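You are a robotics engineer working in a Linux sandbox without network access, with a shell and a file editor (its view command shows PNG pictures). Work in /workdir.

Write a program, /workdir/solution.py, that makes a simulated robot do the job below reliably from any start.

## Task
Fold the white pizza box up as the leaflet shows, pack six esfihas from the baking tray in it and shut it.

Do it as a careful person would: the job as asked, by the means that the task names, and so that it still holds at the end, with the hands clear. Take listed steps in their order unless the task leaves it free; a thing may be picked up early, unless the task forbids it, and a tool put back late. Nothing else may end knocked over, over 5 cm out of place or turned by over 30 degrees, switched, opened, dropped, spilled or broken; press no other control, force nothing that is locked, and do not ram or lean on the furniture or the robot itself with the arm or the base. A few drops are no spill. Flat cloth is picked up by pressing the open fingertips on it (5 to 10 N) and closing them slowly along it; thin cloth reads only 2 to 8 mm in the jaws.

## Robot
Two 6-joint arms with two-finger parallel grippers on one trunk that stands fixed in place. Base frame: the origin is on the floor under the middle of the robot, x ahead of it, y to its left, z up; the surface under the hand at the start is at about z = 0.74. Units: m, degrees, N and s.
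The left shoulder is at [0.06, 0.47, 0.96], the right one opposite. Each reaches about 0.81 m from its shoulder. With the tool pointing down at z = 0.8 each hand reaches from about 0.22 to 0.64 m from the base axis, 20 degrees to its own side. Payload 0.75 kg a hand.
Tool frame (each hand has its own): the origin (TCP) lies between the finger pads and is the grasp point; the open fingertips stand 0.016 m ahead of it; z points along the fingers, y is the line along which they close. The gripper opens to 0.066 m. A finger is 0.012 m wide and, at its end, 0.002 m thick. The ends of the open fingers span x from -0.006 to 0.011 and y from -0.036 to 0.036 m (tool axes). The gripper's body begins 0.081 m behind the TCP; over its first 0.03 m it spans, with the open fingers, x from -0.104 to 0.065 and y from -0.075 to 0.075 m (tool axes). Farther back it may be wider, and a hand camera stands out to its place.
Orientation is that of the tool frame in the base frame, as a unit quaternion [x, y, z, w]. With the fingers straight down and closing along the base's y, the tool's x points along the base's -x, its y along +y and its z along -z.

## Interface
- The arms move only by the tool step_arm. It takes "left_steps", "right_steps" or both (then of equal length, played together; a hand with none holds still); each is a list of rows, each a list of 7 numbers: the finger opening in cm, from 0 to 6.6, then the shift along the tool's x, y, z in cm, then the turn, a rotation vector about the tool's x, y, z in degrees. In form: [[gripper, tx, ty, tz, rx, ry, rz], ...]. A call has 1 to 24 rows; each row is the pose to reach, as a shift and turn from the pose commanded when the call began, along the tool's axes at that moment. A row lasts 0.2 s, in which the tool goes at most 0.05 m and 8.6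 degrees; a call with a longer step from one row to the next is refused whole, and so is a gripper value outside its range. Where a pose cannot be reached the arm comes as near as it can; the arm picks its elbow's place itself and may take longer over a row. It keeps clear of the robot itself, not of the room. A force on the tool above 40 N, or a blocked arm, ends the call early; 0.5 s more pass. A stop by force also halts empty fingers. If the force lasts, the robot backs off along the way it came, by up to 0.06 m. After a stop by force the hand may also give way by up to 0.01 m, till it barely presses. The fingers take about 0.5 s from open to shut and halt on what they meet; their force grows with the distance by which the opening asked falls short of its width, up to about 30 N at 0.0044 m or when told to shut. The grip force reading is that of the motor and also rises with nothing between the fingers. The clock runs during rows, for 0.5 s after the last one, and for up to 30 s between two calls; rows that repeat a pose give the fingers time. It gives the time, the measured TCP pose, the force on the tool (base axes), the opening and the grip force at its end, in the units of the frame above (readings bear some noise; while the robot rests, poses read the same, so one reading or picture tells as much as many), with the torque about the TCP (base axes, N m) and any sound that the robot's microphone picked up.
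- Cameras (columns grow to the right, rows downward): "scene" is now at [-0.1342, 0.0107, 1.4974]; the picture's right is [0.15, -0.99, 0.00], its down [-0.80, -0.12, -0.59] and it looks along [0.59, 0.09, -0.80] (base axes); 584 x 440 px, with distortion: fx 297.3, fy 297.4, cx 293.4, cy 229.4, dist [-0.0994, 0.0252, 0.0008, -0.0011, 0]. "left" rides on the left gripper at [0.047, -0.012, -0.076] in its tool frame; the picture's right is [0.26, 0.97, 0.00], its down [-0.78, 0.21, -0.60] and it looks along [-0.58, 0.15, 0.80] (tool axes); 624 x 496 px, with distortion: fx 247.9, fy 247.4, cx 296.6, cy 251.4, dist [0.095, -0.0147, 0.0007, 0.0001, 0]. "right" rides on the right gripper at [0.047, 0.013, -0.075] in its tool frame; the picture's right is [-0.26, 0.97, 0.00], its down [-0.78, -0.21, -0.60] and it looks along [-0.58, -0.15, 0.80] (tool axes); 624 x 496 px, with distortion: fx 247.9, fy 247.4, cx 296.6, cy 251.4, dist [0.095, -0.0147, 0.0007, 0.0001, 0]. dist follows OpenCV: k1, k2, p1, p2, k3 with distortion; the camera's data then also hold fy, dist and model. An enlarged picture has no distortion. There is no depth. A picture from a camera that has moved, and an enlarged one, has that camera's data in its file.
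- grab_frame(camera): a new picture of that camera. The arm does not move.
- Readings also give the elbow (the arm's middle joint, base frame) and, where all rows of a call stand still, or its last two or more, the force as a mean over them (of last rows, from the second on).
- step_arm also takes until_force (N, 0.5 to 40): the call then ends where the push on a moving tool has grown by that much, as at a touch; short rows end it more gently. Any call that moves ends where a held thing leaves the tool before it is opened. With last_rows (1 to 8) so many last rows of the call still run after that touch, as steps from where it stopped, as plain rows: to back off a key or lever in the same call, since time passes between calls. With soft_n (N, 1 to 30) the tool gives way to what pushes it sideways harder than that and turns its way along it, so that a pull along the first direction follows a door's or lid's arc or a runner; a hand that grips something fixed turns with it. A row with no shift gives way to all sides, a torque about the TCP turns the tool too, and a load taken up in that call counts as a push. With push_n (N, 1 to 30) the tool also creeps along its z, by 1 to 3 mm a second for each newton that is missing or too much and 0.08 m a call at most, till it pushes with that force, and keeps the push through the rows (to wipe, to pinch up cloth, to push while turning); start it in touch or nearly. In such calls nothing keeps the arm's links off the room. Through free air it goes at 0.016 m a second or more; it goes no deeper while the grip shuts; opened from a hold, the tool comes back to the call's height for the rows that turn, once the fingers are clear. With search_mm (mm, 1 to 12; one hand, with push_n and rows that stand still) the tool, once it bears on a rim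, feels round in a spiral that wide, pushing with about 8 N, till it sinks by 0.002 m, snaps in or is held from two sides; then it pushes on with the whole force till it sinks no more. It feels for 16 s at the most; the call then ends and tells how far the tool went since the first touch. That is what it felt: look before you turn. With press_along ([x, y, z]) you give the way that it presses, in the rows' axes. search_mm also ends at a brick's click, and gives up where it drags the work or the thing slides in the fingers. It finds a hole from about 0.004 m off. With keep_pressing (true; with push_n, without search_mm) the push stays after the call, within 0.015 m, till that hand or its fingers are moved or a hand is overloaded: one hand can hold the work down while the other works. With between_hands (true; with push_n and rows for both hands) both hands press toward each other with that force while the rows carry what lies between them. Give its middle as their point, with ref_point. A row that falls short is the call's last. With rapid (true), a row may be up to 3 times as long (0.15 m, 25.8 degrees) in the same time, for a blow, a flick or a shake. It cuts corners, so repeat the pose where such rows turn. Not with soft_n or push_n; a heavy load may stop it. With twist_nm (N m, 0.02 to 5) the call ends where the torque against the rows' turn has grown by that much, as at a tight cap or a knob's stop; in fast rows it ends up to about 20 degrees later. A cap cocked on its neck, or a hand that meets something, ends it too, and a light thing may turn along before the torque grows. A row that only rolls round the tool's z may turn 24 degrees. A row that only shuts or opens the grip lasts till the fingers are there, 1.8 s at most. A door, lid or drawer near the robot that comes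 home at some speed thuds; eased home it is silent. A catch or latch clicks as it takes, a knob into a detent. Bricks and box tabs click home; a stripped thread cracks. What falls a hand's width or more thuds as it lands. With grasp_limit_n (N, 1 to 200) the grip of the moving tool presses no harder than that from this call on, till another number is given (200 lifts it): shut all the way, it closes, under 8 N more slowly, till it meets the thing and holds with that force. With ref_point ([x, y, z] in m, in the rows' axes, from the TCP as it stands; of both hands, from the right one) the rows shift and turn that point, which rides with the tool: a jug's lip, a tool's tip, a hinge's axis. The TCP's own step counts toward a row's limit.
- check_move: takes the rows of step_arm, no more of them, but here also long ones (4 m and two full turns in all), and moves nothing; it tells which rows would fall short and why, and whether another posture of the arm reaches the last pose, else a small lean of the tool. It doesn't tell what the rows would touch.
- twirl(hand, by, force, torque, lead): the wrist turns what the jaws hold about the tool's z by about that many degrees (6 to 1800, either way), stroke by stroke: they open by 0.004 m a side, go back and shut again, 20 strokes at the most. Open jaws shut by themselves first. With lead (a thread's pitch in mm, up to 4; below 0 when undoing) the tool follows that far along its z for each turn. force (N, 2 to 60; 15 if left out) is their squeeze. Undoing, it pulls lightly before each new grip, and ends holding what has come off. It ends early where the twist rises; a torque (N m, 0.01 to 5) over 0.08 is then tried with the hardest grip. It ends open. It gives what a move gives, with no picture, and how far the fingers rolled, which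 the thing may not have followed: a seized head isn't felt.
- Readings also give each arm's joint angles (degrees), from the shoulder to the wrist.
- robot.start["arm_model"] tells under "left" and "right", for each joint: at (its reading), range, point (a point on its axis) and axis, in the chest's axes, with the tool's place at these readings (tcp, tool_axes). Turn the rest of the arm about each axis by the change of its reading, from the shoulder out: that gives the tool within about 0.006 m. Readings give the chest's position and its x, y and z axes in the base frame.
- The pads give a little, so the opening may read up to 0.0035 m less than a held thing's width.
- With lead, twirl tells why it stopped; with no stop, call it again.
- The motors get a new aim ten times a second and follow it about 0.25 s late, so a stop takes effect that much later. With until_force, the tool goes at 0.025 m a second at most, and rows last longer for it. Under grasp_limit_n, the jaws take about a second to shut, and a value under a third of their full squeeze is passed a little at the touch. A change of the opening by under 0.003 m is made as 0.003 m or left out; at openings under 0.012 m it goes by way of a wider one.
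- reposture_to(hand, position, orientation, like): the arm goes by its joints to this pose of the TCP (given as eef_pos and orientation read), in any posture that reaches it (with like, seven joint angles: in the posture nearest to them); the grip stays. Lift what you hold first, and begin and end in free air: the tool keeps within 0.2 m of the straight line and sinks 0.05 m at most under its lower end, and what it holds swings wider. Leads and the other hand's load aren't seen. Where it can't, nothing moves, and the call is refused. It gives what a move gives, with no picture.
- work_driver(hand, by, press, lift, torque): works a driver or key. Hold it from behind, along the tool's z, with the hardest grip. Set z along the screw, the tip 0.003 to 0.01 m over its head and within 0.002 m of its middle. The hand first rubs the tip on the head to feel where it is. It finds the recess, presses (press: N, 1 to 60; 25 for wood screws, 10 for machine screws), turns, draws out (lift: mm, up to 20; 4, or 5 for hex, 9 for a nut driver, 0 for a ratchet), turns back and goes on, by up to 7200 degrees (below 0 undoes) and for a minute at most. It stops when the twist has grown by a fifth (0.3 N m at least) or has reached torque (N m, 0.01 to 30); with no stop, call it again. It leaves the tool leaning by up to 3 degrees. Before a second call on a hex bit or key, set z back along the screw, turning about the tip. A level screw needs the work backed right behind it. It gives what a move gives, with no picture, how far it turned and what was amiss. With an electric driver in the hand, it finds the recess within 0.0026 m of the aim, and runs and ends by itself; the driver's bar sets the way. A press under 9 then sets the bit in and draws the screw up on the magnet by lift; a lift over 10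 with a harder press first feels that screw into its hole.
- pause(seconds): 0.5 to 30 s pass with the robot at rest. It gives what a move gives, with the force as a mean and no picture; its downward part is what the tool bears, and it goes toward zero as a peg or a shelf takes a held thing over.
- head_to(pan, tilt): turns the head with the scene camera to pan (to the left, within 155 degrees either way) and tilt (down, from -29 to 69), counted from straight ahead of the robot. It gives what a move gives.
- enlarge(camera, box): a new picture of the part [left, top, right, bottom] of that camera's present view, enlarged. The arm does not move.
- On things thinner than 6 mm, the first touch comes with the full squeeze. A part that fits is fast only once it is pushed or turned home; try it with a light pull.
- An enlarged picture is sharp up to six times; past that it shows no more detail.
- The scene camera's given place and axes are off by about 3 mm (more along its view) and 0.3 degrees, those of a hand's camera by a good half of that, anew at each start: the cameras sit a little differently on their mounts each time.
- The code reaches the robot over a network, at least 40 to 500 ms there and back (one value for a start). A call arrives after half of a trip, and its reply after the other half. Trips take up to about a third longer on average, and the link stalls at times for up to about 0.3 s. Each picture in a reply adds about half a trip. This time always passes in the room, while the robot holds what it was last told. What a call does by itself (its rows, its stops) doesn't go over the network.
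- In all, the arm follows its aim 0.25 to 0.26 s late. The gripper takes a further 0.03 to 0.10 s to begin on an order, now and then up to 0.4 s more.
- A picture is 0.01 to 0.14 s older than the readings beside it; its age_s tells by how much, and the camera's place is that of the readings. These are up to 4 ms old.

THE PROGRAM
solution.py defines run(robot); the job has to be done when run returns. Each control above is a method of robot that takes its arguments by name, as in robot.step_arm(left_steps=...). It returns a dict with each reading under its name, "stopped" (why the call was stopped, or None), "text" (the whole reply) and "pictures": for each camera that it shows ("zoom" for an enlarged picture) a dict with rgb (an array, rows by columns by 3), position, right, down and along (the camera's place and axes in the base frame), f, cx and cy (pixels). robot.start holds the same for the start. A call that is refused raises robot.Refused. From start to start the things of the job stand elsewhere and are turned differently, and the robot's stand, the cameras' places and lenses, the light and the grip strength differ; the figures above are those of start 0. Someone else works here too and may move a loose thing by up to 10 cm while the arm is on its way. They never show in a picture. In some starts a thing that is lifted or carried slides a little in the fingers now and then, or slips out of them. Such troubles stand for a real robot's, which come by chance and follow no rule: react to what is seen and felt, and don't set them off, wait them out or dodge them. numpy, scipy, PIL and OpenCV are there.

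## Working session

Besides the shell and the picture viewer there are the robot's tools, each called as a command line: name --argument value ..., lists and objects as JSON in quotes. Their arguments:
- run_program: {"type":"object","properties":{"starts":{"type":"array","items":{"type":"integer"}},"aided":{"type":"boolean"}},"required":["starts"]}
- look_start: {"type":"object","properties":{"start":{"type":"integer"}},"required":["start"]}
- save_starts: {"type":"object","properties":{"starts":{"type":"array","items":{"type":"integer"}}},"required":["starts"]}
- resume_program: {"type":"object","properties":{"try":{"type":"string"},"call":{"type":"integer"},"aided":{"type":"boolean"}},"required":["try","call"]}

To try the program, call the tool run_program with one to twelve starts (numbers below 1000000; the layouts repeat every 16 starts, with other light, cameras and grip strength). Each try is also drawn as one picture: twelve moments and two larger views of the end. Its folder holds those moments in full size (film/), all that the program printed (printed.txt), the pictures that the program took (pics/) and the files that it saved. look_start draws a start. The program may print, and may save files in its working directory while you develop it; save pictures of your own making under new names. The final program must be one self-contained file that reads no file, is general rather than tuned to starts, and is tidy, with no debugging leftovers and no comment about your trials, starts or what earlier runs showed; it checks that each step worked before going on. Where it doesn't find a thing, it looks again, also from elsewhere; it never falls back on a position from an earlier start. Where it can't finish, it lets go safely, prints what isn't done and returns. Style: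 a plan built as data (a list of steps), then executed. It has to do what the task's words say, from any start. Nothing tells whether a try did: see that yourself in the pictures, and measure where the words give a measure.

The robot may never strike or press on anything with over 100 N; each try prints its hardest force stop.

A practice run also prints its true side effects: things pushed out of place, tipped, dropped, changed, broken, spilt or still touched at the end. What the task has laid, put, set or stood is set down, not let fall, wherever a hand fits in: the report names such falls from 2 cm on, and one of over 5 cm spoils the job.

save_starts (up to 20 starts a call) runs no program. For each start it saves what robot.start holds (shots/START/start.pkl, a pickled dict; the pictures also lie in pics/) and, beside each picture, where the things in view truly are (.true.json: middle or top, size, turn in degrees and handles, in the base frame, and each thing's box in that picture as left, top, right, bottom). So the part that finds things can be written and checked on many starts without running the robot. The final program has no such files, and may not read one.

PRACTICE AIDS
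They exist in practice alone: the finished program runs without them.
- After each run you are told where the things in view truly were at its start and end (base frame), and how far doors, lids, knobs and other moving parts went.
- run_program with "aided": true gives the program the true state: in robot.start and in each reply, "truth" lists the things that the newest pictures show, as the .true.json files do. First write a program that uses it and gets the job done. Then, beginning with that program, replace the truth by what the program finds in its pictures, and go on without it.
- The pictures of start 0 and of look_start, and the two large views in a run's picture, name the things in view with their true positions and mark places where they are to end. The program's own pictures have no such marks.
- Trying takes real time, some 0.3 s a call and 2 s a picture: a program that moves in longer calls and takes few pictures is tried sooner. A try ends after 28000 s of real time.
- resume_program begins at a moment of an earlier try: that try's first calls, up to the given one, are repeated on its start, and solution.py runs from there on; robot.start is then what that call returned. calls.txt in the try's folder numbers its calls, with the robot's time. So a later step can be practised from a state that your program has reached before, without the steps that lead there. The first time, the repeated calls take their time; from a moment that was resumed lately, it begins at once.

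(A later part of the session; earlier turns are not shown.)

```bash
cd /workdir/src; cat f_cell.py h_move.py p_plan.py
```

```text
# ---------------------------------------------------------------- looking and making room

PLACES = np.array(list(product(range(250, 521, 10), range(-40, 641, 20), range(-50, 51, 5))), float)


class Cell:
    """The robot's arms, and what is known of the room and the box."""

    def __init__(self, robot):
        self.robot, self.reply, self.clicks, self.locked = robot, robot.start, 0, False
        self.room, self.box = Room(), None
        self.packed, self.outside, self.vacated = [], [], []  # esfihas in the box and elsewhere, spots on the tray
        self.focus, self.outcomes = None, []  # the crease being worked, and the angles that this may leave
        self.left, self.right = Arm(self, 'left'), Arm(self, 'right')

    def call(self, control, **arguments):
        try:
            self.reply = getattr(self.robot, control)(**arguments)
        except self.robot.Refused as refusal:
            raise Retry(str(refusal))
        self.clicks += len(re.findall(r'\bclick\b', self.reply['text']))
        return self.reply

    def ceiling(self):
        """The height above which a hand is clear of the box."""
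        boxes = [self.box.bent(outcome) for outcome in self.outcomes + [{}]] if self.box else []
        return max([90] + [box.rim()[:, 2].max() - TABLE + 15 for box in boxes])

    def overview(self):
        """A picture of the whole table, with both arms out of the way."""
        self.right.park()
        self.left.park()
        self.call('head_to', pan=15, tilt=50)
        return View(self.robot.grab_frame(camera='scene')['pictures']['scene'])

    def esfihas_outside(self, view):
        return [e for e in find_esfihas(view, (450, -120), 330) if abs(self.box.to_box(e)[:2]).max() > 110]

    def survey(self):
        """Find the box, the tray and the free part of the table from above."""
        view = self.overview()
        guesses = [Box((400, 220, 0), self.box and self.box.bent(outcome).angles) for outcome in self.outcomes + [{}]]
        found = [refine([view], search_place(view, box, 260, 45, 12), FIXED, (5, 3, 2, 2)) for box in guesses]
        box = max(found, key=lambda box: agreement([view], box))
        expect(agreement([view], box) > 0.35, 'the box is not seen')
        self.box = box
        esfihas = self.esfihas_outside(view)
        if len(esfihas) > 3:
            self.room.survey(view, box, esfihas)

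    def measure(self, arm, count):
        """Measure an arm's errors from pictures of the box, taken in postures as unlike as can be."""
        choices = [choice for spot in product((-90, 90), (-120, 120, 320), [0])
                   for choice in arm.viewpoints(self.box.to_world(spot), 230, (-25, 0, 20, 40))]
        expect(len(choices) >= count, 'the hand cannot get a view of the box')
        joints = np.array([arm.solve(pose.point, pose.axes, posture) for pose, posture in choices])
        joints *= [3, 3, 2, 0.6, 1, 0.6]
        nearest, views = -np.linalg.norm(joints - np.median(joints, 0), axis=1), []
        arm.error[:] = 0
        for index in range(count + 3):
            pick = nearest.argmax()
            distance = np.linalg.norm(joints - joints[pick], axis=1)
            nearest = np.minimum(nearest, distance) if index else distance
            arm.go(*choices[pick])
            view = arm.view()
            if align_camera(view, self.box):
                views.append(view)
                expect(arm.fit(views) < 8, 'the box has moved')
            if len(views) == count:
                return views
        raise Retry('the box is not seen')

    def start(self):
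        """Find the box, and measure the left arm by pictures of it and a touch on it."""
        self.survey()
        arm, views = self.left, self.measure(self.left, 8)
        spots = [Pose(self.box.to_world((u, v, CARD)), about(2, azimuth) @ about(1, 180), 40)
                 for u, v, azimuth in product((0, -60, 60), (0, 60), (0, -45))]
        spot = max(spots, key=lambda pose: min(12, arm.margin(*stack([pose]), BENT)))
        arm.go(spot.above(40), BENT)
        arm.touch(spot, 2)
        arm.fit(views, touched=arm.joints())
        arm.path([spot.above(40)])
        arm.measured = True

    def peer(self, arm, target, sight, distance):
        """A picture from the viewpoint that looks at the target most nearly along this line of sight."""
        def cost(choice):
            pose, posture = choice
            line = unit(target - pose.point - pose.axes @ (CAMERA - TIP))
            travel = abs(arm.solve(pose.point, pose.axes, posture) - arm.joints()).max()
            return travel / 10 + arccos(line @ sight) + arccos(line @ pose.axes @ SIGHT) / 2

        inward = unit((SHOULDER[arm.side] - target) * [1, 1, 0])
        choices = [choice for inset in (0, 60, 120)
                   for choice in arm.viewpoints(target + inset * inward, distance, (-25, -5, 15, 35))]
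        expect(choices, 'the hand cannot get a view')
        arm.go(*min(choices, key=cost))
        return arm.view()

    def look(self):
        """Match the box anew, from two sides if a crease has been worked."""
        spot, out = (self.focus.spot * [1, 1, 0], self.focus.out) if self.focus else (0 * UP, np.array([0.0, -1, 0]))
        self.right.park()
        for attempt in range(3):
            views = [self.peer(self.left, self.box.to_world(spot + 10 * UP), -cs(slant) @ [UP, self.box.axes @ out],
                               self.ceiling() + 140 + 40 * attempt)
                     for slant in ((25, -35) if self.outcomes or attempt else (0,))]
            box = locate(views, self.box, self.outcomes)
            if box:
                self.box, self.focus, self.outcomes = box, None, []
                return
            if attempt:
                self.survey()
        raise Retry('the box is not seen')

    def take_stock(self):
        """Match the box anew, and see from above which esfihas lie in it and which do not."""
        self.look()
        view = self.overview()
        self.outside = self.esfihas_outside(view)
        corners = view.project(self.box.to_world(list(product((-140, 140), (-140, 240), (0, 45)))))
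        part = np.clip([corners.min(0), corners.max(0)], 0, view.light.shape[::-1]).astype(int)
        close = View(self.robot.enlarge(camera='scene', box=part.ravel().tolist())['pictures']['zoom'])
        box = refine([close], self.box, FIXED, (12, 8, 5, 3))
        expect(agreement([close], box) > 0.35, 'the box is not seen')
        seen = [box.to_box(e)[:2] for e in find_esfihas(close, box.origin, 140)]
        self.packed = [e for e in seen if abs(e).max() < 100]

    def confirm(self, arm):
        """Whether a picture from where this hand is shows the box in its place; if so, the place is made finer."""
        view = arm.view()
        box = refine([view], self.box, GIVE / 2, (10, 6, 3, 2), leeway=(2, 2, 0.5))
        if agreement([view], box) > 0.5:
            self.box = box
        return self.box is box

    def approach(self, crease, hover, posture, outcomes):
        """Bring the left hand over its work, and make sure from there that the box is still in place."""
        self.left.go(hover(), posture)
        if not self.confirm(self.left):
            before, self.focus = self.box.place, crease
            self.look()
            expect(abs(self.box.place - before).max() < 3, 'the box has moved')
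            self.left.go(hover(), posture)
        self.focus, self.outcomes = crease if outcomes else None, outcomes

    def margins(self, arm, poses, posture, places):
        """The room that the arm would have for these poses with the box at each of these places."""
        points, axes = stack(poses)
        spin = about(2, places[:, 2] - self.box.place[2])
        points = (points - self.box.origin) @ np.swapaxes(spin, 1, 2) + TABLE * UP
        return arm.margin(points + np.c_[places[:, :2], 0 * places[:, 0]][:, None], spin[:, None] @ axes, posture)

    def room_for(self, paths, places):
        """The left arm's room at each of these places for the best of these paths, in its better posture."""
        return np.max([self.margins(self.left, path, p, places) for path in paths for p in (BENT, FLIPPED)], 0)

    def here(self):
        return self.box.place[None]

    def free_places(self):
        return PLACES[self.room.for_box(self.box, PLACES) > 0]

    def require(self, room_at):
        """Raise Misplaced if a move has too little room here, by this function of places, and more elsewhere."""
        here = room_at(self.here())[0]
        if here < 1:
            places = self.free_places()
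            there = room_at(places)
            if there.max() > here + 4 or here < -6:
                raise Misplaced(places, there)

    def choose(self, options, poses):
        """The option and posture that leave the left arm most room for its poses."""
        pairs = list(product(options, (BENT, FLIPPED)))
        rooms = [self.margins(self.left, poses(option), posture, self.here())[0] for option, posture in pairs]
        return pairs[np.argmax(np.minimum(rooms, 12) - 0.2 * np.arange(len(pairs)))]

    def begin(self, options, poses, outcomes, movable=True, rises=False):
        """Choose among creases for a move with these poses, and bring the hand to the first pose."""
        if movable:
            self.require(lambda places: np.minimum(self.room_for(map(poses, options), places),
                                                   self.room.for_box(self.box, places, rises) + 25 * (not rises)))
        crease, posture = self.choose(options, poses)
        self.approach(crease, lambda: poses(crease)[0], posture, outcomes)
        return crease
# ---------------------------------------------------------------- moving the box

EARS = [name for name in NAMES if name.endswith('ear')]
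EFFORT = np.array([1, 1, 3]) / 100  # of a change of place


def grip_on(crease):
    """The poses that take the box by this flap; the last one pinches it."""
    angle = crease.cell.box[crease.name]
    if angle >= 60:
        return [crease.astride(angle, 70, 32), crease.astride(angle, 17, 32), crease.astride(angle, 17)]
    way, depth = crease.fork(crease.edge(), -42, 26)
    return way + [crease.astride(48, length_of(crease.name) - depth - 4)]


def handles(cell):
    """The flaps by which the box may be moved, with the poses for that and what using each costs."""
    box = cell.box
    for side in ('far side', 'near side'):
        for crease in creases(cell, side, (0, 60, -60)) * bool(box[side] > RAISED):
            yield crease, grip_on(crease), [], 0 if box[side] >= 60 else 3
    for ear in EARS:
        for crease in ear_creases(cell, ear) * bool(box[PANELS[ear].parent] < 8):
            if box[ear] > RAISED:
                yield crease, grip_on(crease), [], 2
            else:
                yield (crease, [crease.at(64, 8, -42, 28, OUTSIDE), crease.astride(48, 24)],
                       [crease.at(60, 0, -7, OPEN, OUTSIDE), crease.at(-14, 3, 34, 58, INSIDE)], 4)


def plan_move(cell, places, room):
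    """The handle, posture and place that give most room for the next move, or get nearest to such a place."""
    arm, start = cell.left, cell.box.place
    good = places[room >= min(5, room.max() - 1)]
    short = cKDTree(good * EFFORT).query(places * EFFORT)[0]
    depth = cKDTree(places[room < 1] * EFFORT).query(places * EFFORT)[0] if (room < 1).any() else 0
    worth = (0.5 * np.clip(room, 0, 12) + 8 * np.minimum(depth, 0.3) - 10 * short
             - abs(places - start) @ EFFORT - 0.03 * abs(places[:, 2]))
    now = min(0, cell.room.for_box(cell.box, cell.here())[0]) - 5
    ways = [start + share * (places - start) for share in (0.25, 0.5, 0.75, 1)]
    clear = np.all([cell.room.for_box(cell.box, way) > now for way in ways[:3]], 0)
    clear &= abs(places - start) @ EFFORT > 0.12
    best = (-np.inf, None)
    for (crease, poses, prying, cost), posture in product(handles(cell), (BENT, FLIPPED)):
        pried = not prying or cell.room_for([prying], cell.here())[0] > -3
        if pried and cell.margins(arm, poses, posture, cell.here())[0] > -3:
            feasible = clear & np.all([cell.margins(arm, poses[-2:], posture, way) > -1 for way in ways], 0)
            scores = np.where(feasible, worth - cost, -np.inf)
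            best = max(best, (scores.max(), (crease, posture, places[scores.argmax()])), key=lambda pair: pair[0])
    expect(best[1], 'the box cannot be moved')
    return best[1]


def move_box(cell, places, room):
    """Drag the box by a raised side or ear toward a place with room; with none in reach, raise an ear."""
    crease, posture, place = plan_move(cell, places, room)
    if cell.box[crease.name] <= RAISED:
        return lift_ear(cell, crease.name, movable=False)
    cell.approach(crease, lambda: grip_on(crease)[0], posture, [])
    arm, way, start, carried = cell.left, grip_on(crease), cell.box, []
    arm.path(way[1:2])
    arm.path(way[2:], step=6)
    arm.fingers(0)
    for share in np.linspace(0, 1, 8):
        cell.box = Box(start.place + share * (place - start.place), start.angles)
        carried.append(grip_on(crease)[-1])
    arm.path([pose.above(3) for pose in carried] + carried[-1:], step=20)
    arm.path(grip_on(crease)[-2::-1], step=15)




# ---------------------------------------------------------------- the plan

Step = namedtuple('Step', 'done move arguments', defaults=[()])
Stage = namedtuple('Stage', 'title steps look', defaults=[Cell.look])
ALLOWANCE = 18  # for one step; its own move costs 3, and moving the box for it 1


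def bent(goal):
    """A test for one of these creases having reached its angle."""
    return lambda cell: any(cell.box[name] >= angle for name, angle in goal.items())


def side_steps(which):
    side = which + ' side'
    return [Step(bent({side: 14}), lever_side, [side]),
            Step(bent({side: 32}), pry_side, [side]),
            Step(bent({side: 60}), bite_side, [side]),
            Step(bent({side: 78}), draw_over, [side, (0, 45, -45), 45, 162])]


def ear_steps(which):
    front, back = which + ' front ear', which + ' back ear'
    return [Step(bent({front: 70}), roll_ear, [front, 148, 36, 18, 85]),
            Step(bent({back: 81}), roll_ear, [back, 162, 40, 22, 95])]


def wing_steps(which):
    wing = which + ' wing'
    return [Step(bent({wing: 45}), bend_tab, [wing, (260, 225, 295), 126, 75]),
            Step(bent({wing: 86}), draw_over, [wing, (260, 225, 295), 38, 173])]


PLAN = [
    Stage('find the box', [Step(lambda cell: cell.left.measured, Cell.start)]),
    Stage('fold the sides up', side_steps('far') + side_steps('near')),
    Stage('fold the four ears in', ear_steps('near') + ear_steps('far')),
    Stage('fold the front wall up and roll it over the ears', [
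        Step(bent({'front wall': 9, STRIP: 34}), rock, ['front wall', 44]),
        Step(bent({STRIP: 34}), raise_strip),
        Step(bent({'front wall': 42, STRIP: 85}), raise_wall),
        Step(bent({'front wall': 82}), fold_strip),
        Step(lambda cell: cell.locked, press_strip)]),
    Stage('raise the back wall and the lid', [Step(bent({'back wall': 7}), rock, ['back wall', 46])]),
    Stage('fold the wings and the flap in', wing_steps('far') + wing_steps('near')
          + [Step(bent({'flap': 50}), bend_tab, ['flap', [0], 116, 75])]),
    Stage('pack six esfihas', [Step(lambda cell: cell.right.measured, measure_right)]
          + [Step(holds(count), pack_esfiha) for count in range(1, 7)], Cell.take_stock),
    Stage('shut the lid', [Step(bent({LONG: 174}), shut_lid)]),
]


def attempt(cell, step):
    """Make a step's move, or move the box for it; returns what that cost of the step's allowance."""
    try:
        step.move(cell, *step.arguments)
        return 3
    except Misplaced as need:
        move_box(cell, *need.args)
        return 1


def let_go(cell):
    for arm in (cell.right, cell.left):
        with suppress(Retry):
            arm.let_go()


def work(cell, stage):
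    """Go on with the first step of a stage that is not done, and look after each move; True once all are done."""
    spent, index, moved = [0] * len(stage.steps), 0, False
    while spent[index] < ALLOWANCE + 6:
        try:
            if moved and cell.left.measured:
                stage.look(cell)
            pending = [k for k, step in enumerate(stage.steps) if not step.done(cell)]
            if not pending or spent[pending[0]] >= ALLOWANCE:
                return not pending
            index, moved = pending[0], True
            spent[index] += attempt(cell, stage.steps[index])
        except Retry as reason:
            print('again:', reason)
            spent[index] += 2
            let_go(cell)
    return False


def run(robot):
    cell, remaining = Cell(robot), list(PLAN)
    while remaining and work(cell, remaining[0]):
        del remaining[0]
    let_go(cell)
    for arm in (cell.right, cell.left):
        with suppress(Retry):
            arm.park()
    print('not done: ' + '; '.join(stage.title for stage in remaining) if remaining else 'the box is packed and shut')
```

```bash
cd /workdir/src; cat i_pack.py z_debug.py t7.py
```

```text
# ---------------------------------------------------------------- packing and shutting

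SLOTS = np.array([(32, 63), (-44, 63), (44, 3), (-32, 3), (32, -57), (-44, -57)], float)  # from the lid's end
STEEPEST = 28  # the tilt beyond which the hand's camera would meet a wall
CARRYING = {'right': PLANAR, 'left': BENT}

Carry = namedtuple('Carry', 'arm source target tilt')


def outside_by(box, points):
    """How far points lie outside the box's walls."""
    return (abs(box.to_box(points)[..., :2]) - (SIDE_U, EAR_V)).max(-1)


def round_esfiha(arm, point, tilt, height, grip=None):
    """The pose with the pads over an esfiha at this point, and the fingertips that high above the table."""
    box, point = arm.cell.box, np.r_[point[:2], TABLE + height + 4 * cs(tilt)[1]]
    azimuth = bearing(point - arm.error[6:9] - SHOULDER[arm.side])
    if arm.side == 'left':
        # In the box there is room for the fingers only beside the rows.
        azimuth += (box.place[2] - 80 - azimuth) * np.interp(outside_by(box, point), (0, 60), (1, 0))
    axes = about(2, azimuth) @ about(1, 180 - tilt)
    return Pose(point + 8 * axes[:, 2] * [1, 1, 0], axes, grip)


def carrying(arm, source, target, tilt):
    """Poses between two points, low over the tray and the base and higher over the walls."""
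    points = np.linspace(source, target, int(np.linalg.norm(target - source) / 20) + 2)
    heights = np.interp(abs(outside_by(arm.cell.box, points)), (50, 80), (60, 36))
    return [round_esfiha(arm, point, tilt, height) for point, height in zip(points, heights)]


def plan_carry(arm, source, target):
    """The carry between these points with the least tilt of the hand, if the arm reaches both."""
    for tilt in range(4, STEEPEST + 1, 4):
        poses = ([round_esfiha(arm, source, tilt, height) for height in (75, 0)] + carrying(arm, source, target, tilt)
                 + [round_esfiha(arm, target, tilt, 0)])
        if arm.margin(*stack(poses), CARRYING[arm.side]) > (0 if tilt == STEEPEST else 4):
            return Carry(arm, source, target, tilt)


def on_wall_top(cell, tilt):
    return cell.right.slanted(cell.box.to_world((0, -98, 49)), tilt)


def behind_lid(box, back, lid, distance=None, off=3):
    """The pose with both fingertips on the lid's outside, or that far off it, for these angles of its creases."""
    along, (cos, sin) = cs(back + lid), cs(np.interp(back + lid, (90, 180), (50, 38)))
    distance = distance or np.interp(back + lid, (90, 150), (185, 125))
    v, z = (WALL_V, CARD / 2) + BACK * cs(back) + distance * along + off * along[::-1] * [1, -1]
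    return Pose(box.to_world((0, v, max(z, 8))), box.axes @ frame((0, -sin, -cos), np.array([1.0, 0, 0])), 50)


def lid_sweep(box):
    """Poses that get under the lid's end, swing it up and bring it down till the flap is over the front wall."""
    back, lid = min(87, box['back wall'] - 3), min(56, box['lid'])
    entry = [behind_lid(box, back, lid, distance, 14) for distance in (235, 192)]
    return ([entry[0].above(100)] + entry
            + [behind_lid(box, angle, lid, off=np.interp(angle, (10, 36), (12, 3))) for angle in steps(back, 90, 11)]
            + [behind_lid(box, 90, angle) for angle in steps(lid, 66, 10)])


def station_room(cell, places, slots):
    """The room at these places for shutting the box, and for the right hand to reach these slots."""
    poses = ([on_wall_top(cell, 42).above(60), on_wall_top(cell, 29)]
             + [round_esfiha(cell.right, cell.box.to_world((*slot, 0)), STEEPEST, 0) for slot in slots])
    skew = abs(bearing(places[:, :2] - SHOULDER['right'][:2]) - 90 - places[:, 2])
    return np.min([cell.margins(cell.right, poses, PLANAR, places), cell.room.for_box(cell.box, places, rises=True),
                   cell.room_for([lid_sweep(cell.box) + [behind_lid(cell.box, 90, 92)]], places), (30 - skew) / 2], 0)


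def require_station(cell):
    """Have the box where it can be shut, and where the right hand reaches as many slots as the tray allows."""
    places = cell.free_places()
    first = next((k for k in (0, 2, 4, 5) if station_room(cell, places, SLOTS[k:]).max() > 3), len(SLOTS))
    cell.require(lambda places: station_room(cell, places, SLOTS[first:]))


def measure_right(cell):
    require_station(cell)
    cell.left.park()
    cell.measure(cell.right, 6)
    cell.right.measured = True


def slot_of(esfiha):
    """The number of the slot in which an esfiha lies, clear of the others; -1 if there is none."""
    distances = np.linalg.norm(SLOTS - esfiha, axis=1)
    return distances.argmin() if distances.min() < 16 and np.sort(distances)[1] > 50 else -1


def holds(count):
    """A test for that many esfihas in their slots; all six may also lie elsewhere, apart and off the walls."""
    def test(cell):
        spread = (len(cell.packed) == len(SLOTS) and abs(np.array(cell.packed) - (0, 4)).max() < 70
                  and not cKDTree(cell.packed).query_pairs(46))
        return spread or sum(slot_of(esfiha) >= 0 for esfiha in cell.packed) >= count
    return test


def carries(cell):
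    """The carries that would help, best first.

    The slots are filled from the lid's end. For one beyond its reach, the right hand passes an
    esfiha to the left by way of a nearer slot or of a free spot on the tray.
    """
    def world(point):
        return cell.box.to_world((*point, 14))

    def can(arm, point):
        return plan_carry(arm, point, point)

    for number, slot in enumerate(SLOTS):
        blocking = [e for e in cell.packed if np.linalg.norm(e - slot) <= 50]
        astray = [e for e in blocking or cell.packed if slot_of(e) < 0]
        if len(blocking) > len(astray) or len(blocking) > 1:
            continue
        passed = [e for e in cell.packed if slot_of(e) > number and not can(cell.right, world(slot))]
        sources = list(map(world, astray + passed)) + sorted(cell.outside, key=lambda e: -e[1])
        for arm, source in product((cell.right, cell.left), sources[:1] if blocking else sources):
            yield plan_carry(arm, source, world(slot))
    for spot, source in product(cell.vacated, cell.outside):
        if can(cell.left, spot) and min(np.linalg.norm(e - spot) for e in cell.outside) > 65:
            yield plan_carry(cell.right, source, spot)


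def come_down(arm, pose, depth):
    """Lower the fingers, or what they hold, lightly on the surface under this pose."""
    arm.path([pose.above(25)])
    arm.settle()
    arm.path([pose.above(10)], step=5)
    expect(arm.pose().point[2] < pose.point[2] + 15, 'something is in the way')
    arm.path([pose.above(-depth)], step=4)


def pick_up(arm, source, tilt):
    """Close the fingers gently round an esfiha; returns where it lies and how high the fingertips are."""
    arm.go(round_esfiha(arm, source, tilt, 75, OPEN), CARRYING[arm.side])
    seen = [e for e in find_esfihas(arm.view(), source, 70) if np.linalg.norm(e - source) < 25]
    expect(seen, 'the esfiha has moved')
    pose = round_esfiha(arm, seen[0], tilt, 4)
    come_down(arm, pose, 3)
    arm.path([pose.above(arm.pose().point[2] - pose.point[2])])
    arm.fingers(0, grasp_limit_n=3.5)
    expect(42 < arm.width < 58, 'the esfiha is not in the fingers')
    return seen[0], 4 + arm.pose().point[2] - pose.point[2]


def set_down(arm, point, tilt, height):
    come_down(arm, round_esfiha(arm, point, tilt, height), 3)
    arm.fingers(arm.width + 9)
    arm.path([arm.goal.above(70)])


def pack_esfiha(cell):
    """Carry one esfiha and set it down; if something is amiss on the way, put it back."""
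    carry = next(filter(None, carries(cell)), None)
    if not carry:
        require_station(cell)
    expect(carry, 'no esfiha is seen within reach')
    arm, source, target, tilt = carry
    source, height = pick_up(arm, source, tilt)
    slot, boxed = cell.box.to_box(target), outside_by(cell.box, target) < 0
    try:
        arm.path(carrying(arm, source, target, tilt), step=25)
        expect(arm.width > 35, 'the esfiha has slipped out')
        expect(not boxed or cell.confirm(arm), 'the box has moved')
        set_down(arm, cell.box.to_world(slot) if boxed else target, tilt, height)
    except Retry:
        if arm.width > 35:
            arm.path([pose.above(20) for pose in carrying(arm, arm.pose().point, source, tilt)], step=25)
            set_down(arm, source, tilt, height)
        raise
    if cell.room.at(cell.room.tray, source) < -20:
        cell.vacated.append(source)


def shut_lid(cell):
    """The left hand swings the lid shut; the right holds the box and guides the flap in with its fingers' edge."""
    left, right = cell.left, cell.right
    cell.require(lambda places: station_room(cell, places, []))
    left.go(lid_sweep(cell.box)[0], cell.choose([cell.box], lid_sweep)[1])
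    right.go(on_wall_top(cell, 30).above(60), PLANAR)
    expect(cell.confirm(right), 'the box has moved')
    right.fingers(0)
    box, inward = cell.box, cell.box.axes[:, 1]
    higher = right.touch(on_wall_top(cell, 42), 2)
    expect(abs(higher) < 6, 'the right hand has missed the wall top')
    right.path([right.goal], inward - 10 * UP)
    cell.focus = Crease(cell, 'near side', -20, 1)
    cell.outcomes = [{'back wall': 88, 'lid': 93, 'flap': 86}, {'back wall': 48, 'lid': 47}]
    sweep = lid_sweep(box)
    left.path(sweep, step=15)
    right.path([on_wall_top(cell, 29).above(higher)], 2 * inward - 12 * UP)
    left.path([behind_lid(box, 90, angle) for angle in (72, 78, 84, 88)], 2, step=6)
    right.move(right.goal.point + 15 * UP - 10 * inward)
    right.move(right.goal.point + 25 * UP - 110 * inward, step=30)
    if left.pose().point[2] < TABLE + 64:
        left.path([behind_lid(box, 90, 92)], 9)
        left.path([left.goal.above(100)])
    else:
        left.path(sweep[:2:-1][:8], step=15)


# ================= debug harness (not part of the final program)
import pickle, time, os, glob, traceback, sys, builtins
np.set_printoptions(suppress=True, precision=1, linewidth=200)
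CFG = dict(stop=None, cheat=True, only_survey=False)
exec(open('/workdir/src/cfg.py').read())
LOG = open('log.txt', 'w', buffering=1)
def log(*a): builtins.print(*a, file=LOG)
print = log
AB = {n: ''.join(w[0] for w in n.split()) for n in NAMES}; AB.update({'far wing': 'fW', 'near wing': 'nW'})
def fmt(v, n=0): return ' '.join('%.*f' % (n, x) for x in v)
TRUE = {'angles': {}, 'place': None, 'tilt': 0, 'fresh': set(), 'es': []}
OFF = np.zeros(3)
def read_truth(reply):
    TRUE['fresh'] = set(); es = []
    for t in reply.get('truth') or []:
        n = t['name'].replace('white pizza box', '').strip().replace('left', 'near').replace('right', 'far').replace('lid wing', 'wing').replace('lid flap', 'flap')
        if n == '': TRUE['place'] = np.array([t['centre'][0] * 1000, t['centre'][1] * 1000, t['yaw']]) + OFF; TRUE['tilt'] = t.get('tilt', 0); TRUE['fresh'].add('base')
        elif n in NAMES and 'now' in t: TRUE['angles'][n] = t['now']; TRUE['fresh'].add(n)
        elif n == 'esfiha': es.append(np.array(t['centre']) * 1000 + OFF * [1, 1, 0])
    if es: TRUE['es'] = es
class Spy:
    def __init__(s, robot): s.r = robot; s.start = robot.start; s.Refused = robot.Refused; s.n = 0; s.cell = None; s.last = {}; s.pics = 0; s.reply = robot.start; read_truth(robot.start)
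    def __getattr__(s, name):
        def f(**k):
            r = getattr(s.r, name)(**k); s.n += 1; read_truth(r); c = s.cell
            if name in ('grab_frame', 'enlarge'): s.pics += 1; s.pic = r['pictures'][k['camera'] if name == 'grab_frame' else 'zoom']; return r
            s.reply = r
            ch = ' '.join('%s=%.0f' % (AB[n], a) for n, a in TRUE['angles'].items() if abs(a - s.last.get(n, 0)) > 1.2)
            s.last.update({n: a for n, a in TRUE['angles'].items() if abs(a - s.last.get(n, 0)) > 1.2})
            if name == 'step_arm' and c and c.box:
                h = 'left' if 'left_steps' in k else 'right'; arm = getattr(c, h); c.reply = r; p = arm.pose().point
                b = Box(TRUE['place']) if TRUE['place'] is not None else c.box
                who = [x.name for x in traceback.extract_stack()[:-1] if x.name not in ('send', 'call', 'path', 'move')][-1]
                ex = [l for l in r['text'].split('\n') if not l.startswith(('clock', 'left_', 'right_', 'chest', 'head', 'stops so far', 'left joints allow', 'right joints allow'))]
                if who != 'swing_to' or ex or ch: log('   %d %s %s @ %s e %s F %s g %.1f %.0fN %s box %s %s %s' % (s.n, who, h[0], fmt(b.to_box(p)), fmt((p - arm.goal.point) @ b.axes), fmt(r[h + '_force']), arm.width, r[h + '_gripper_force'], ch, fmt(b.place), TRUE['tilt'] or '', str(ex)[:130] if ex else ''))
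            elif r.get('stopped') or ch: log('   %d %s %s %s' % (s.n, name, r.get('stopped') or '', ch))
            return r
        return f
def true_box(box):
    b = box.bent(TRUE['angles']) if TRUE['angles'] else box.copy()
    if TRUE['place'] is not None and 'base' in TRUE['fresh']: b.place = np.where(abs(b.place - TRUE['place']) > [4, 4, 1.5], TRUE['place'], b.place)
    return b
SEEN = []
def compare(cell, tag, prior, outcomes):
    expected = {n for o in outcomes for n in o}
    spy, b = cell.robot, cell.box
    bad = {n: (b[n], TRUE['angles'][n]) for n in TRUE['fresh'] if n != 'base' and abs(b[n] - TRUE['angles'][n]) > (2 if n in ('lid', 'back wall') else 3.5)}
    d = b.place - TRUE['place'] if 'base' in TRUE['fresh'] else np.zeros(3)
    log(' %s %d pic %d t %.0f place %s d %s' % (tag, spy.n, spy.pics, spy.reply['clock'], fmt(b.place), fmt(d, 1)), ' '.join('%s=%.0f' % (AB[n], b[n]) for n in NAMES if n in expected), 'BAD ' + ' '.join('%s %.0f/%.0f' % (AB[n], *v) for n, v in bad.items()) if bad else '')
    SEEN.append(dict(tag=tag, n=spy.n, pic=spy.pics, joints=cell.left.joints(), error=cell.left.error.copy(), prior=(prior.place, prior.angles), outcomes=outcomes, est=(b.place.copy(), b.angles.copy()), true=(TRUE['place'], dict(TRUE['angles']), set(TRUE['fresh']))))
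    if CFG['cheat']:
        for n, v in bad.items():
            if abs(v[0] - v[1]) > 6: b[n] = v[1]
def wrap(cls, name):
    old = getattr(cls, name)
    def deco(f): setattr(cls, name, lambda *a, **k: f(old, *a, **k))
    return deco
@wrap(Cell, 'look')
def _(old, cell):
    prior, outcomes = cell.box.copy(), cell.outcomes
    old(cell); compare(cell, 'LOOK', prior, outcomes); save(cell)
@wrap(Cell, 'take_stock')
def _(old, cell):
    old(cell); pickle.dump((cell.robot.pic, cell.box.place, cell.box.angles), open('zoom%d.pkl' % cell.robot.n, 'wb')); save(cell)
    log(' STOCK', cell.robot.n, np.round(cell.packed).astype(int).tolist(), len(cell.outside), 'true', [np.round(cell.box.to_box(e)).astype(int).tolist() for e in TRUE['es'] if outside_by(cell.box, e) < 20])
def save(cell):
    if TRUE['place'] is not None:
        st = dict(off=OFF, place=cell.box.place, angles=cell.box.angles, el=cell.left.error, er=cell.right.error, stage=STATE.get('stage', 0), room_file=STATE['room'], extra={k: v for k, v in cell.__dict__.items() if k in ('packed', 'outside', 'vacated', 'clicks', 'locked')}, mr=cell.right.measured, title=PLAN[STATE.get('stage', 0)].title)
        pickle.dump(st, open('/workdir/state2/%.2f_%.4f.pkl' % (cell.robot.reply['clock'], cell.robot.reply['left_eef_pos'][0]), 'wb'))
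@wrap(Cell, 'approach')
def _(old, cell, crease, hover, posture, outcomes):
    prior = cell.box.copy(); old(cell, crease, hover, posture, outcomes); compare(cell, 'hover %s %s %+d %+d' % (AB[crease.name], fmt(crease.spot[:2]), crease.sign, posture), prior, [])
@wrap(Cell, 'confirm')
def _(old, cell, arm):
    prior = cell.box.copy(); ok = old(cell, arm)
    if not ok or arm.side == 'right' or cell.right.measured: compare(cell, 'confirm %s %s' % (arm.side, ok), prior, [])
    return ok
@wrap(Cell, 'overview')
def _(old, cell):
    v = old(cell); pickle.dump(cell.robot.pic, open('overview%d.pkl' % cell.robot.n, 'wb')); return v
@wrap(Cell, 'measure')
def _(old, cell, arm, count):
    vs = old(cell, arm, count); log('MEASURED', arm.side, arm.error, 'box', cell.box.place, TRUE['place'])
    if arm.side == 'left' and TRUE['place'] is not None: OFF[:] += cell.box.place - TRUE['place']; TRUE['place'] = cell.box.place.copy()
    STATE['room'] = '/workdir/state2/room_%d.bin' % (abs(hash(cell.box.place.tobytes())) % 10 ** 9); pickle.dump(cell.room.__dict__, open(STATE['room'], 'wb'))
    return vs
PLAN = [st._replace(look=getattr(Cell, st.look.__name__)) for st in PLAN]
STATE = {}; T0 = time.time()
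VIEWS = []
@wrap(Arm, 'view')
def _(old, arm):
    v = old(arm); b = arm.cell.box
    VIEWS.append(dict(pic=arm.cell.robot.pics, n=arm.cell.robot.n, side=arm.side, joints=v.joints, error=arm.error.copy(), place=b.place.copy(), angles=b.angles.copy(), true=(TRUE['place'], dict(TRUE['angles']), set(TRUE['fresh']), list(TRUE['es'])))); return v
_attempt, _work, _move_box, _Cell = attempt, work, move_box, Cell
def attempt(cell, step):
    log('STEP', step.move.__name__, *step.arguments[:1], 'call', cell.robot.n, 'real %.0f' % (time.time() - T0))
    if CFG['stop'] and CFG['stop'] in step.move.__name__ + ' ' + str(step.arguments[:1]): raise SystemExit
    return _attempt(cell, step)
def move_box(cell, *a): log(' MOVE'); return _move_box(cell, *a)
_pick_up = pick_up
def pick_up(arm, source, tilt): log(' PICK', arm.side, fmt(arm.cell.box.to_box(source)), tilt); return _pick_up(arm, source, tilt)
def work(cell, stage): STATE['stage'] = PLAN.index(stage); return _work(cell, stage)
def resume(spy):
    r = spy.start; f = min(glob.glob('/workdir/state2/*.pkl'), key=lambda f: abs(np.array(f[16:-4].split('_'), float) - [r['clock'], r['left_eef_pos'][0]]) @ [1, 100])
    st = pickle.load(open(f, 'rb')); OFF[:] = st['off']; read_truth(r); cell = spy.cell = _Cell(spy); cell.room.__dict__ = pickle.load(open(st['room_file'], 'rb')); STATE['room'] = st['room_file']
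    cell.left.error, cell.right.error, cell.left.measured, cell.right.measured = st['el'], st['er'], True, st.get('mr', False); cell.box = true_box(Box(st['place'], st['angles'])); cell.__dict__.update(st['extra'])
    for arm in (cell.left, cell.right): arm.goal = arm.pose()
    log('RESUMED', f, r['clock'], cell.box.place, cell.box.angles)
    if 'resume' in CFG: return CFG['resume'](cell)
    for stage in PLAN[st['stage'] + ('title' not in st):]:
        if not work(cell, stage): log('GAVE UP', stage.title); break
_run = run
def run(robot):
    global Cell
    spy, t0, end = Spy(robot), time.time(), 'done'
    def Cell(r): spy.cell = _Cell(r); return spy.cell
    try:
        if robot.start['clock'] > 0: resume(spy)
        elif CFG['only_survey']: Cell(spy).survey()
        else: _run(spy)
    except SystemExit: end = 'stopped'
    except Exception as e: log(traceback.format_exc()); end = repr(e)[:150]
    pickle.dump(SEEN, open('seen.pkl', 'wb')); pickle.dump(VIEWS, open('views.pkl', 'wb')); b = spy.cell.box
    builtins.print(end, 'calls', spy.n, 'real %.0f' % (time.time() - t0), ' '.join('%s=%.0f' % (AB[n], a) for n, a in (TRUE['angles'].items() or zip(NAMES, b.angles)) if abs(a) > 3))
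    if not CFG.get('keep_view'): robot.head_to(pan=150, tilt=-25); robot.grab_frame(camera='scene')
exec(open('/workdir/src/t2.py').read())
def rundir(r): return glob.glob('/workdir/runs/%s*'%r)[0]
def pics(r): return [f for f in sorted(glob.glob(rundir(r)+'/pics/*.png'),key=lambda f:int(f.split('/')[-1].split('_')[0])) if '/000_' not in f][(1 if open(rundir(r)+'/log.txt').read(7)=='RESUMED' else 0):]
CELL=Cell(Robot(0))
def get_view(r,rec,error=None):
    v=View(load(pics(r)[rec['pic']-1])); v.joints=rec['joints']; arm=getattr(CELL,rec.get('side','left')); arm.error=(rec['error'] if error is None else error).copy(); v.eye,v.axes=arm.camera(v,arm.error); return v
def views(r): return pickle.load(open(rundir(r)+'/views.pkl','rb'))
def seen(r): return pickle.load(open(rundir(r)+'/seen.pkl','rb'))
AB = {n: ''.join(w[0] for w in n.split()) for n in NAMES}; AB.update({'far wing': 'fW', 'near wing': 'nW'})
def tbox(rec):
    b=Box(rec['est'][0],rec['est'][1]).bent(rec['true'][1]); b.place=rec['true'][0].copy(); return b
def errs(b,rec,tol=3.5):
    return ' '.join('%s %.0f/%.0f'%(AB[n],b[n],rec['true'][1][n]) for n in NAMES if n in rec['true'][2] and n!='base' and abs(b[n]-rec['true'][1][n])>(2 if n in('lid','back wall') else tol))
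def show(items,path='/tmp/a.png',c=4,truth=True):
    ims=[]
    for r,pic in items:
        rec=[x for x in seen(r) if x['pic']==pic][-1]; v=get_view(r,rec); b=Box(*rec['est']); t=refine([v],tbox(rec),np.full(len(NAMES),.01),(5,3,2))
        for box,tag in ((b,'est'),(t,'true'))[:1+truth]:
            im=draw(v,box); cv2.putText(im,'%s %d %s %.2f %s'%(r[4:],pic,tag,agreement([v],box),errs(box,rec)),(5,18),0,.55,(255,255,0),2); ims.append(im)
    montage(ims,c,path)
def relook(r,only=None,verbose=True):
    V={x['pic']:x for x in views(r)}; out=[]; last=0
    for rec in seen(r):
        ps=[p for p in range(rec['pic']-1,rec['pic']+1) if p>last and p in V][-(2 if rec['expected'] else 1):]; last=rec['pic']
        if rec['tag']!='LOOK' or only and rec['pic'] not in only: continue
        vs=[get_view(r,V[p]) for p in ps]; t=time.time(); b=locate(vs,Box(*rec['prior']),rec['expected'] and rec['worked'],rec['expected'])
        e=errs(b,rec) if b else 'NONE'
        if verbose and (e or only): print(r,ps,rec['worked'],'%.1fs'%(time.time()-t),b and '%.2f'%agreement(vs,b),b and b.place-rec['true'][0],e)
        out.append((rec,b,vs))
    return out
```

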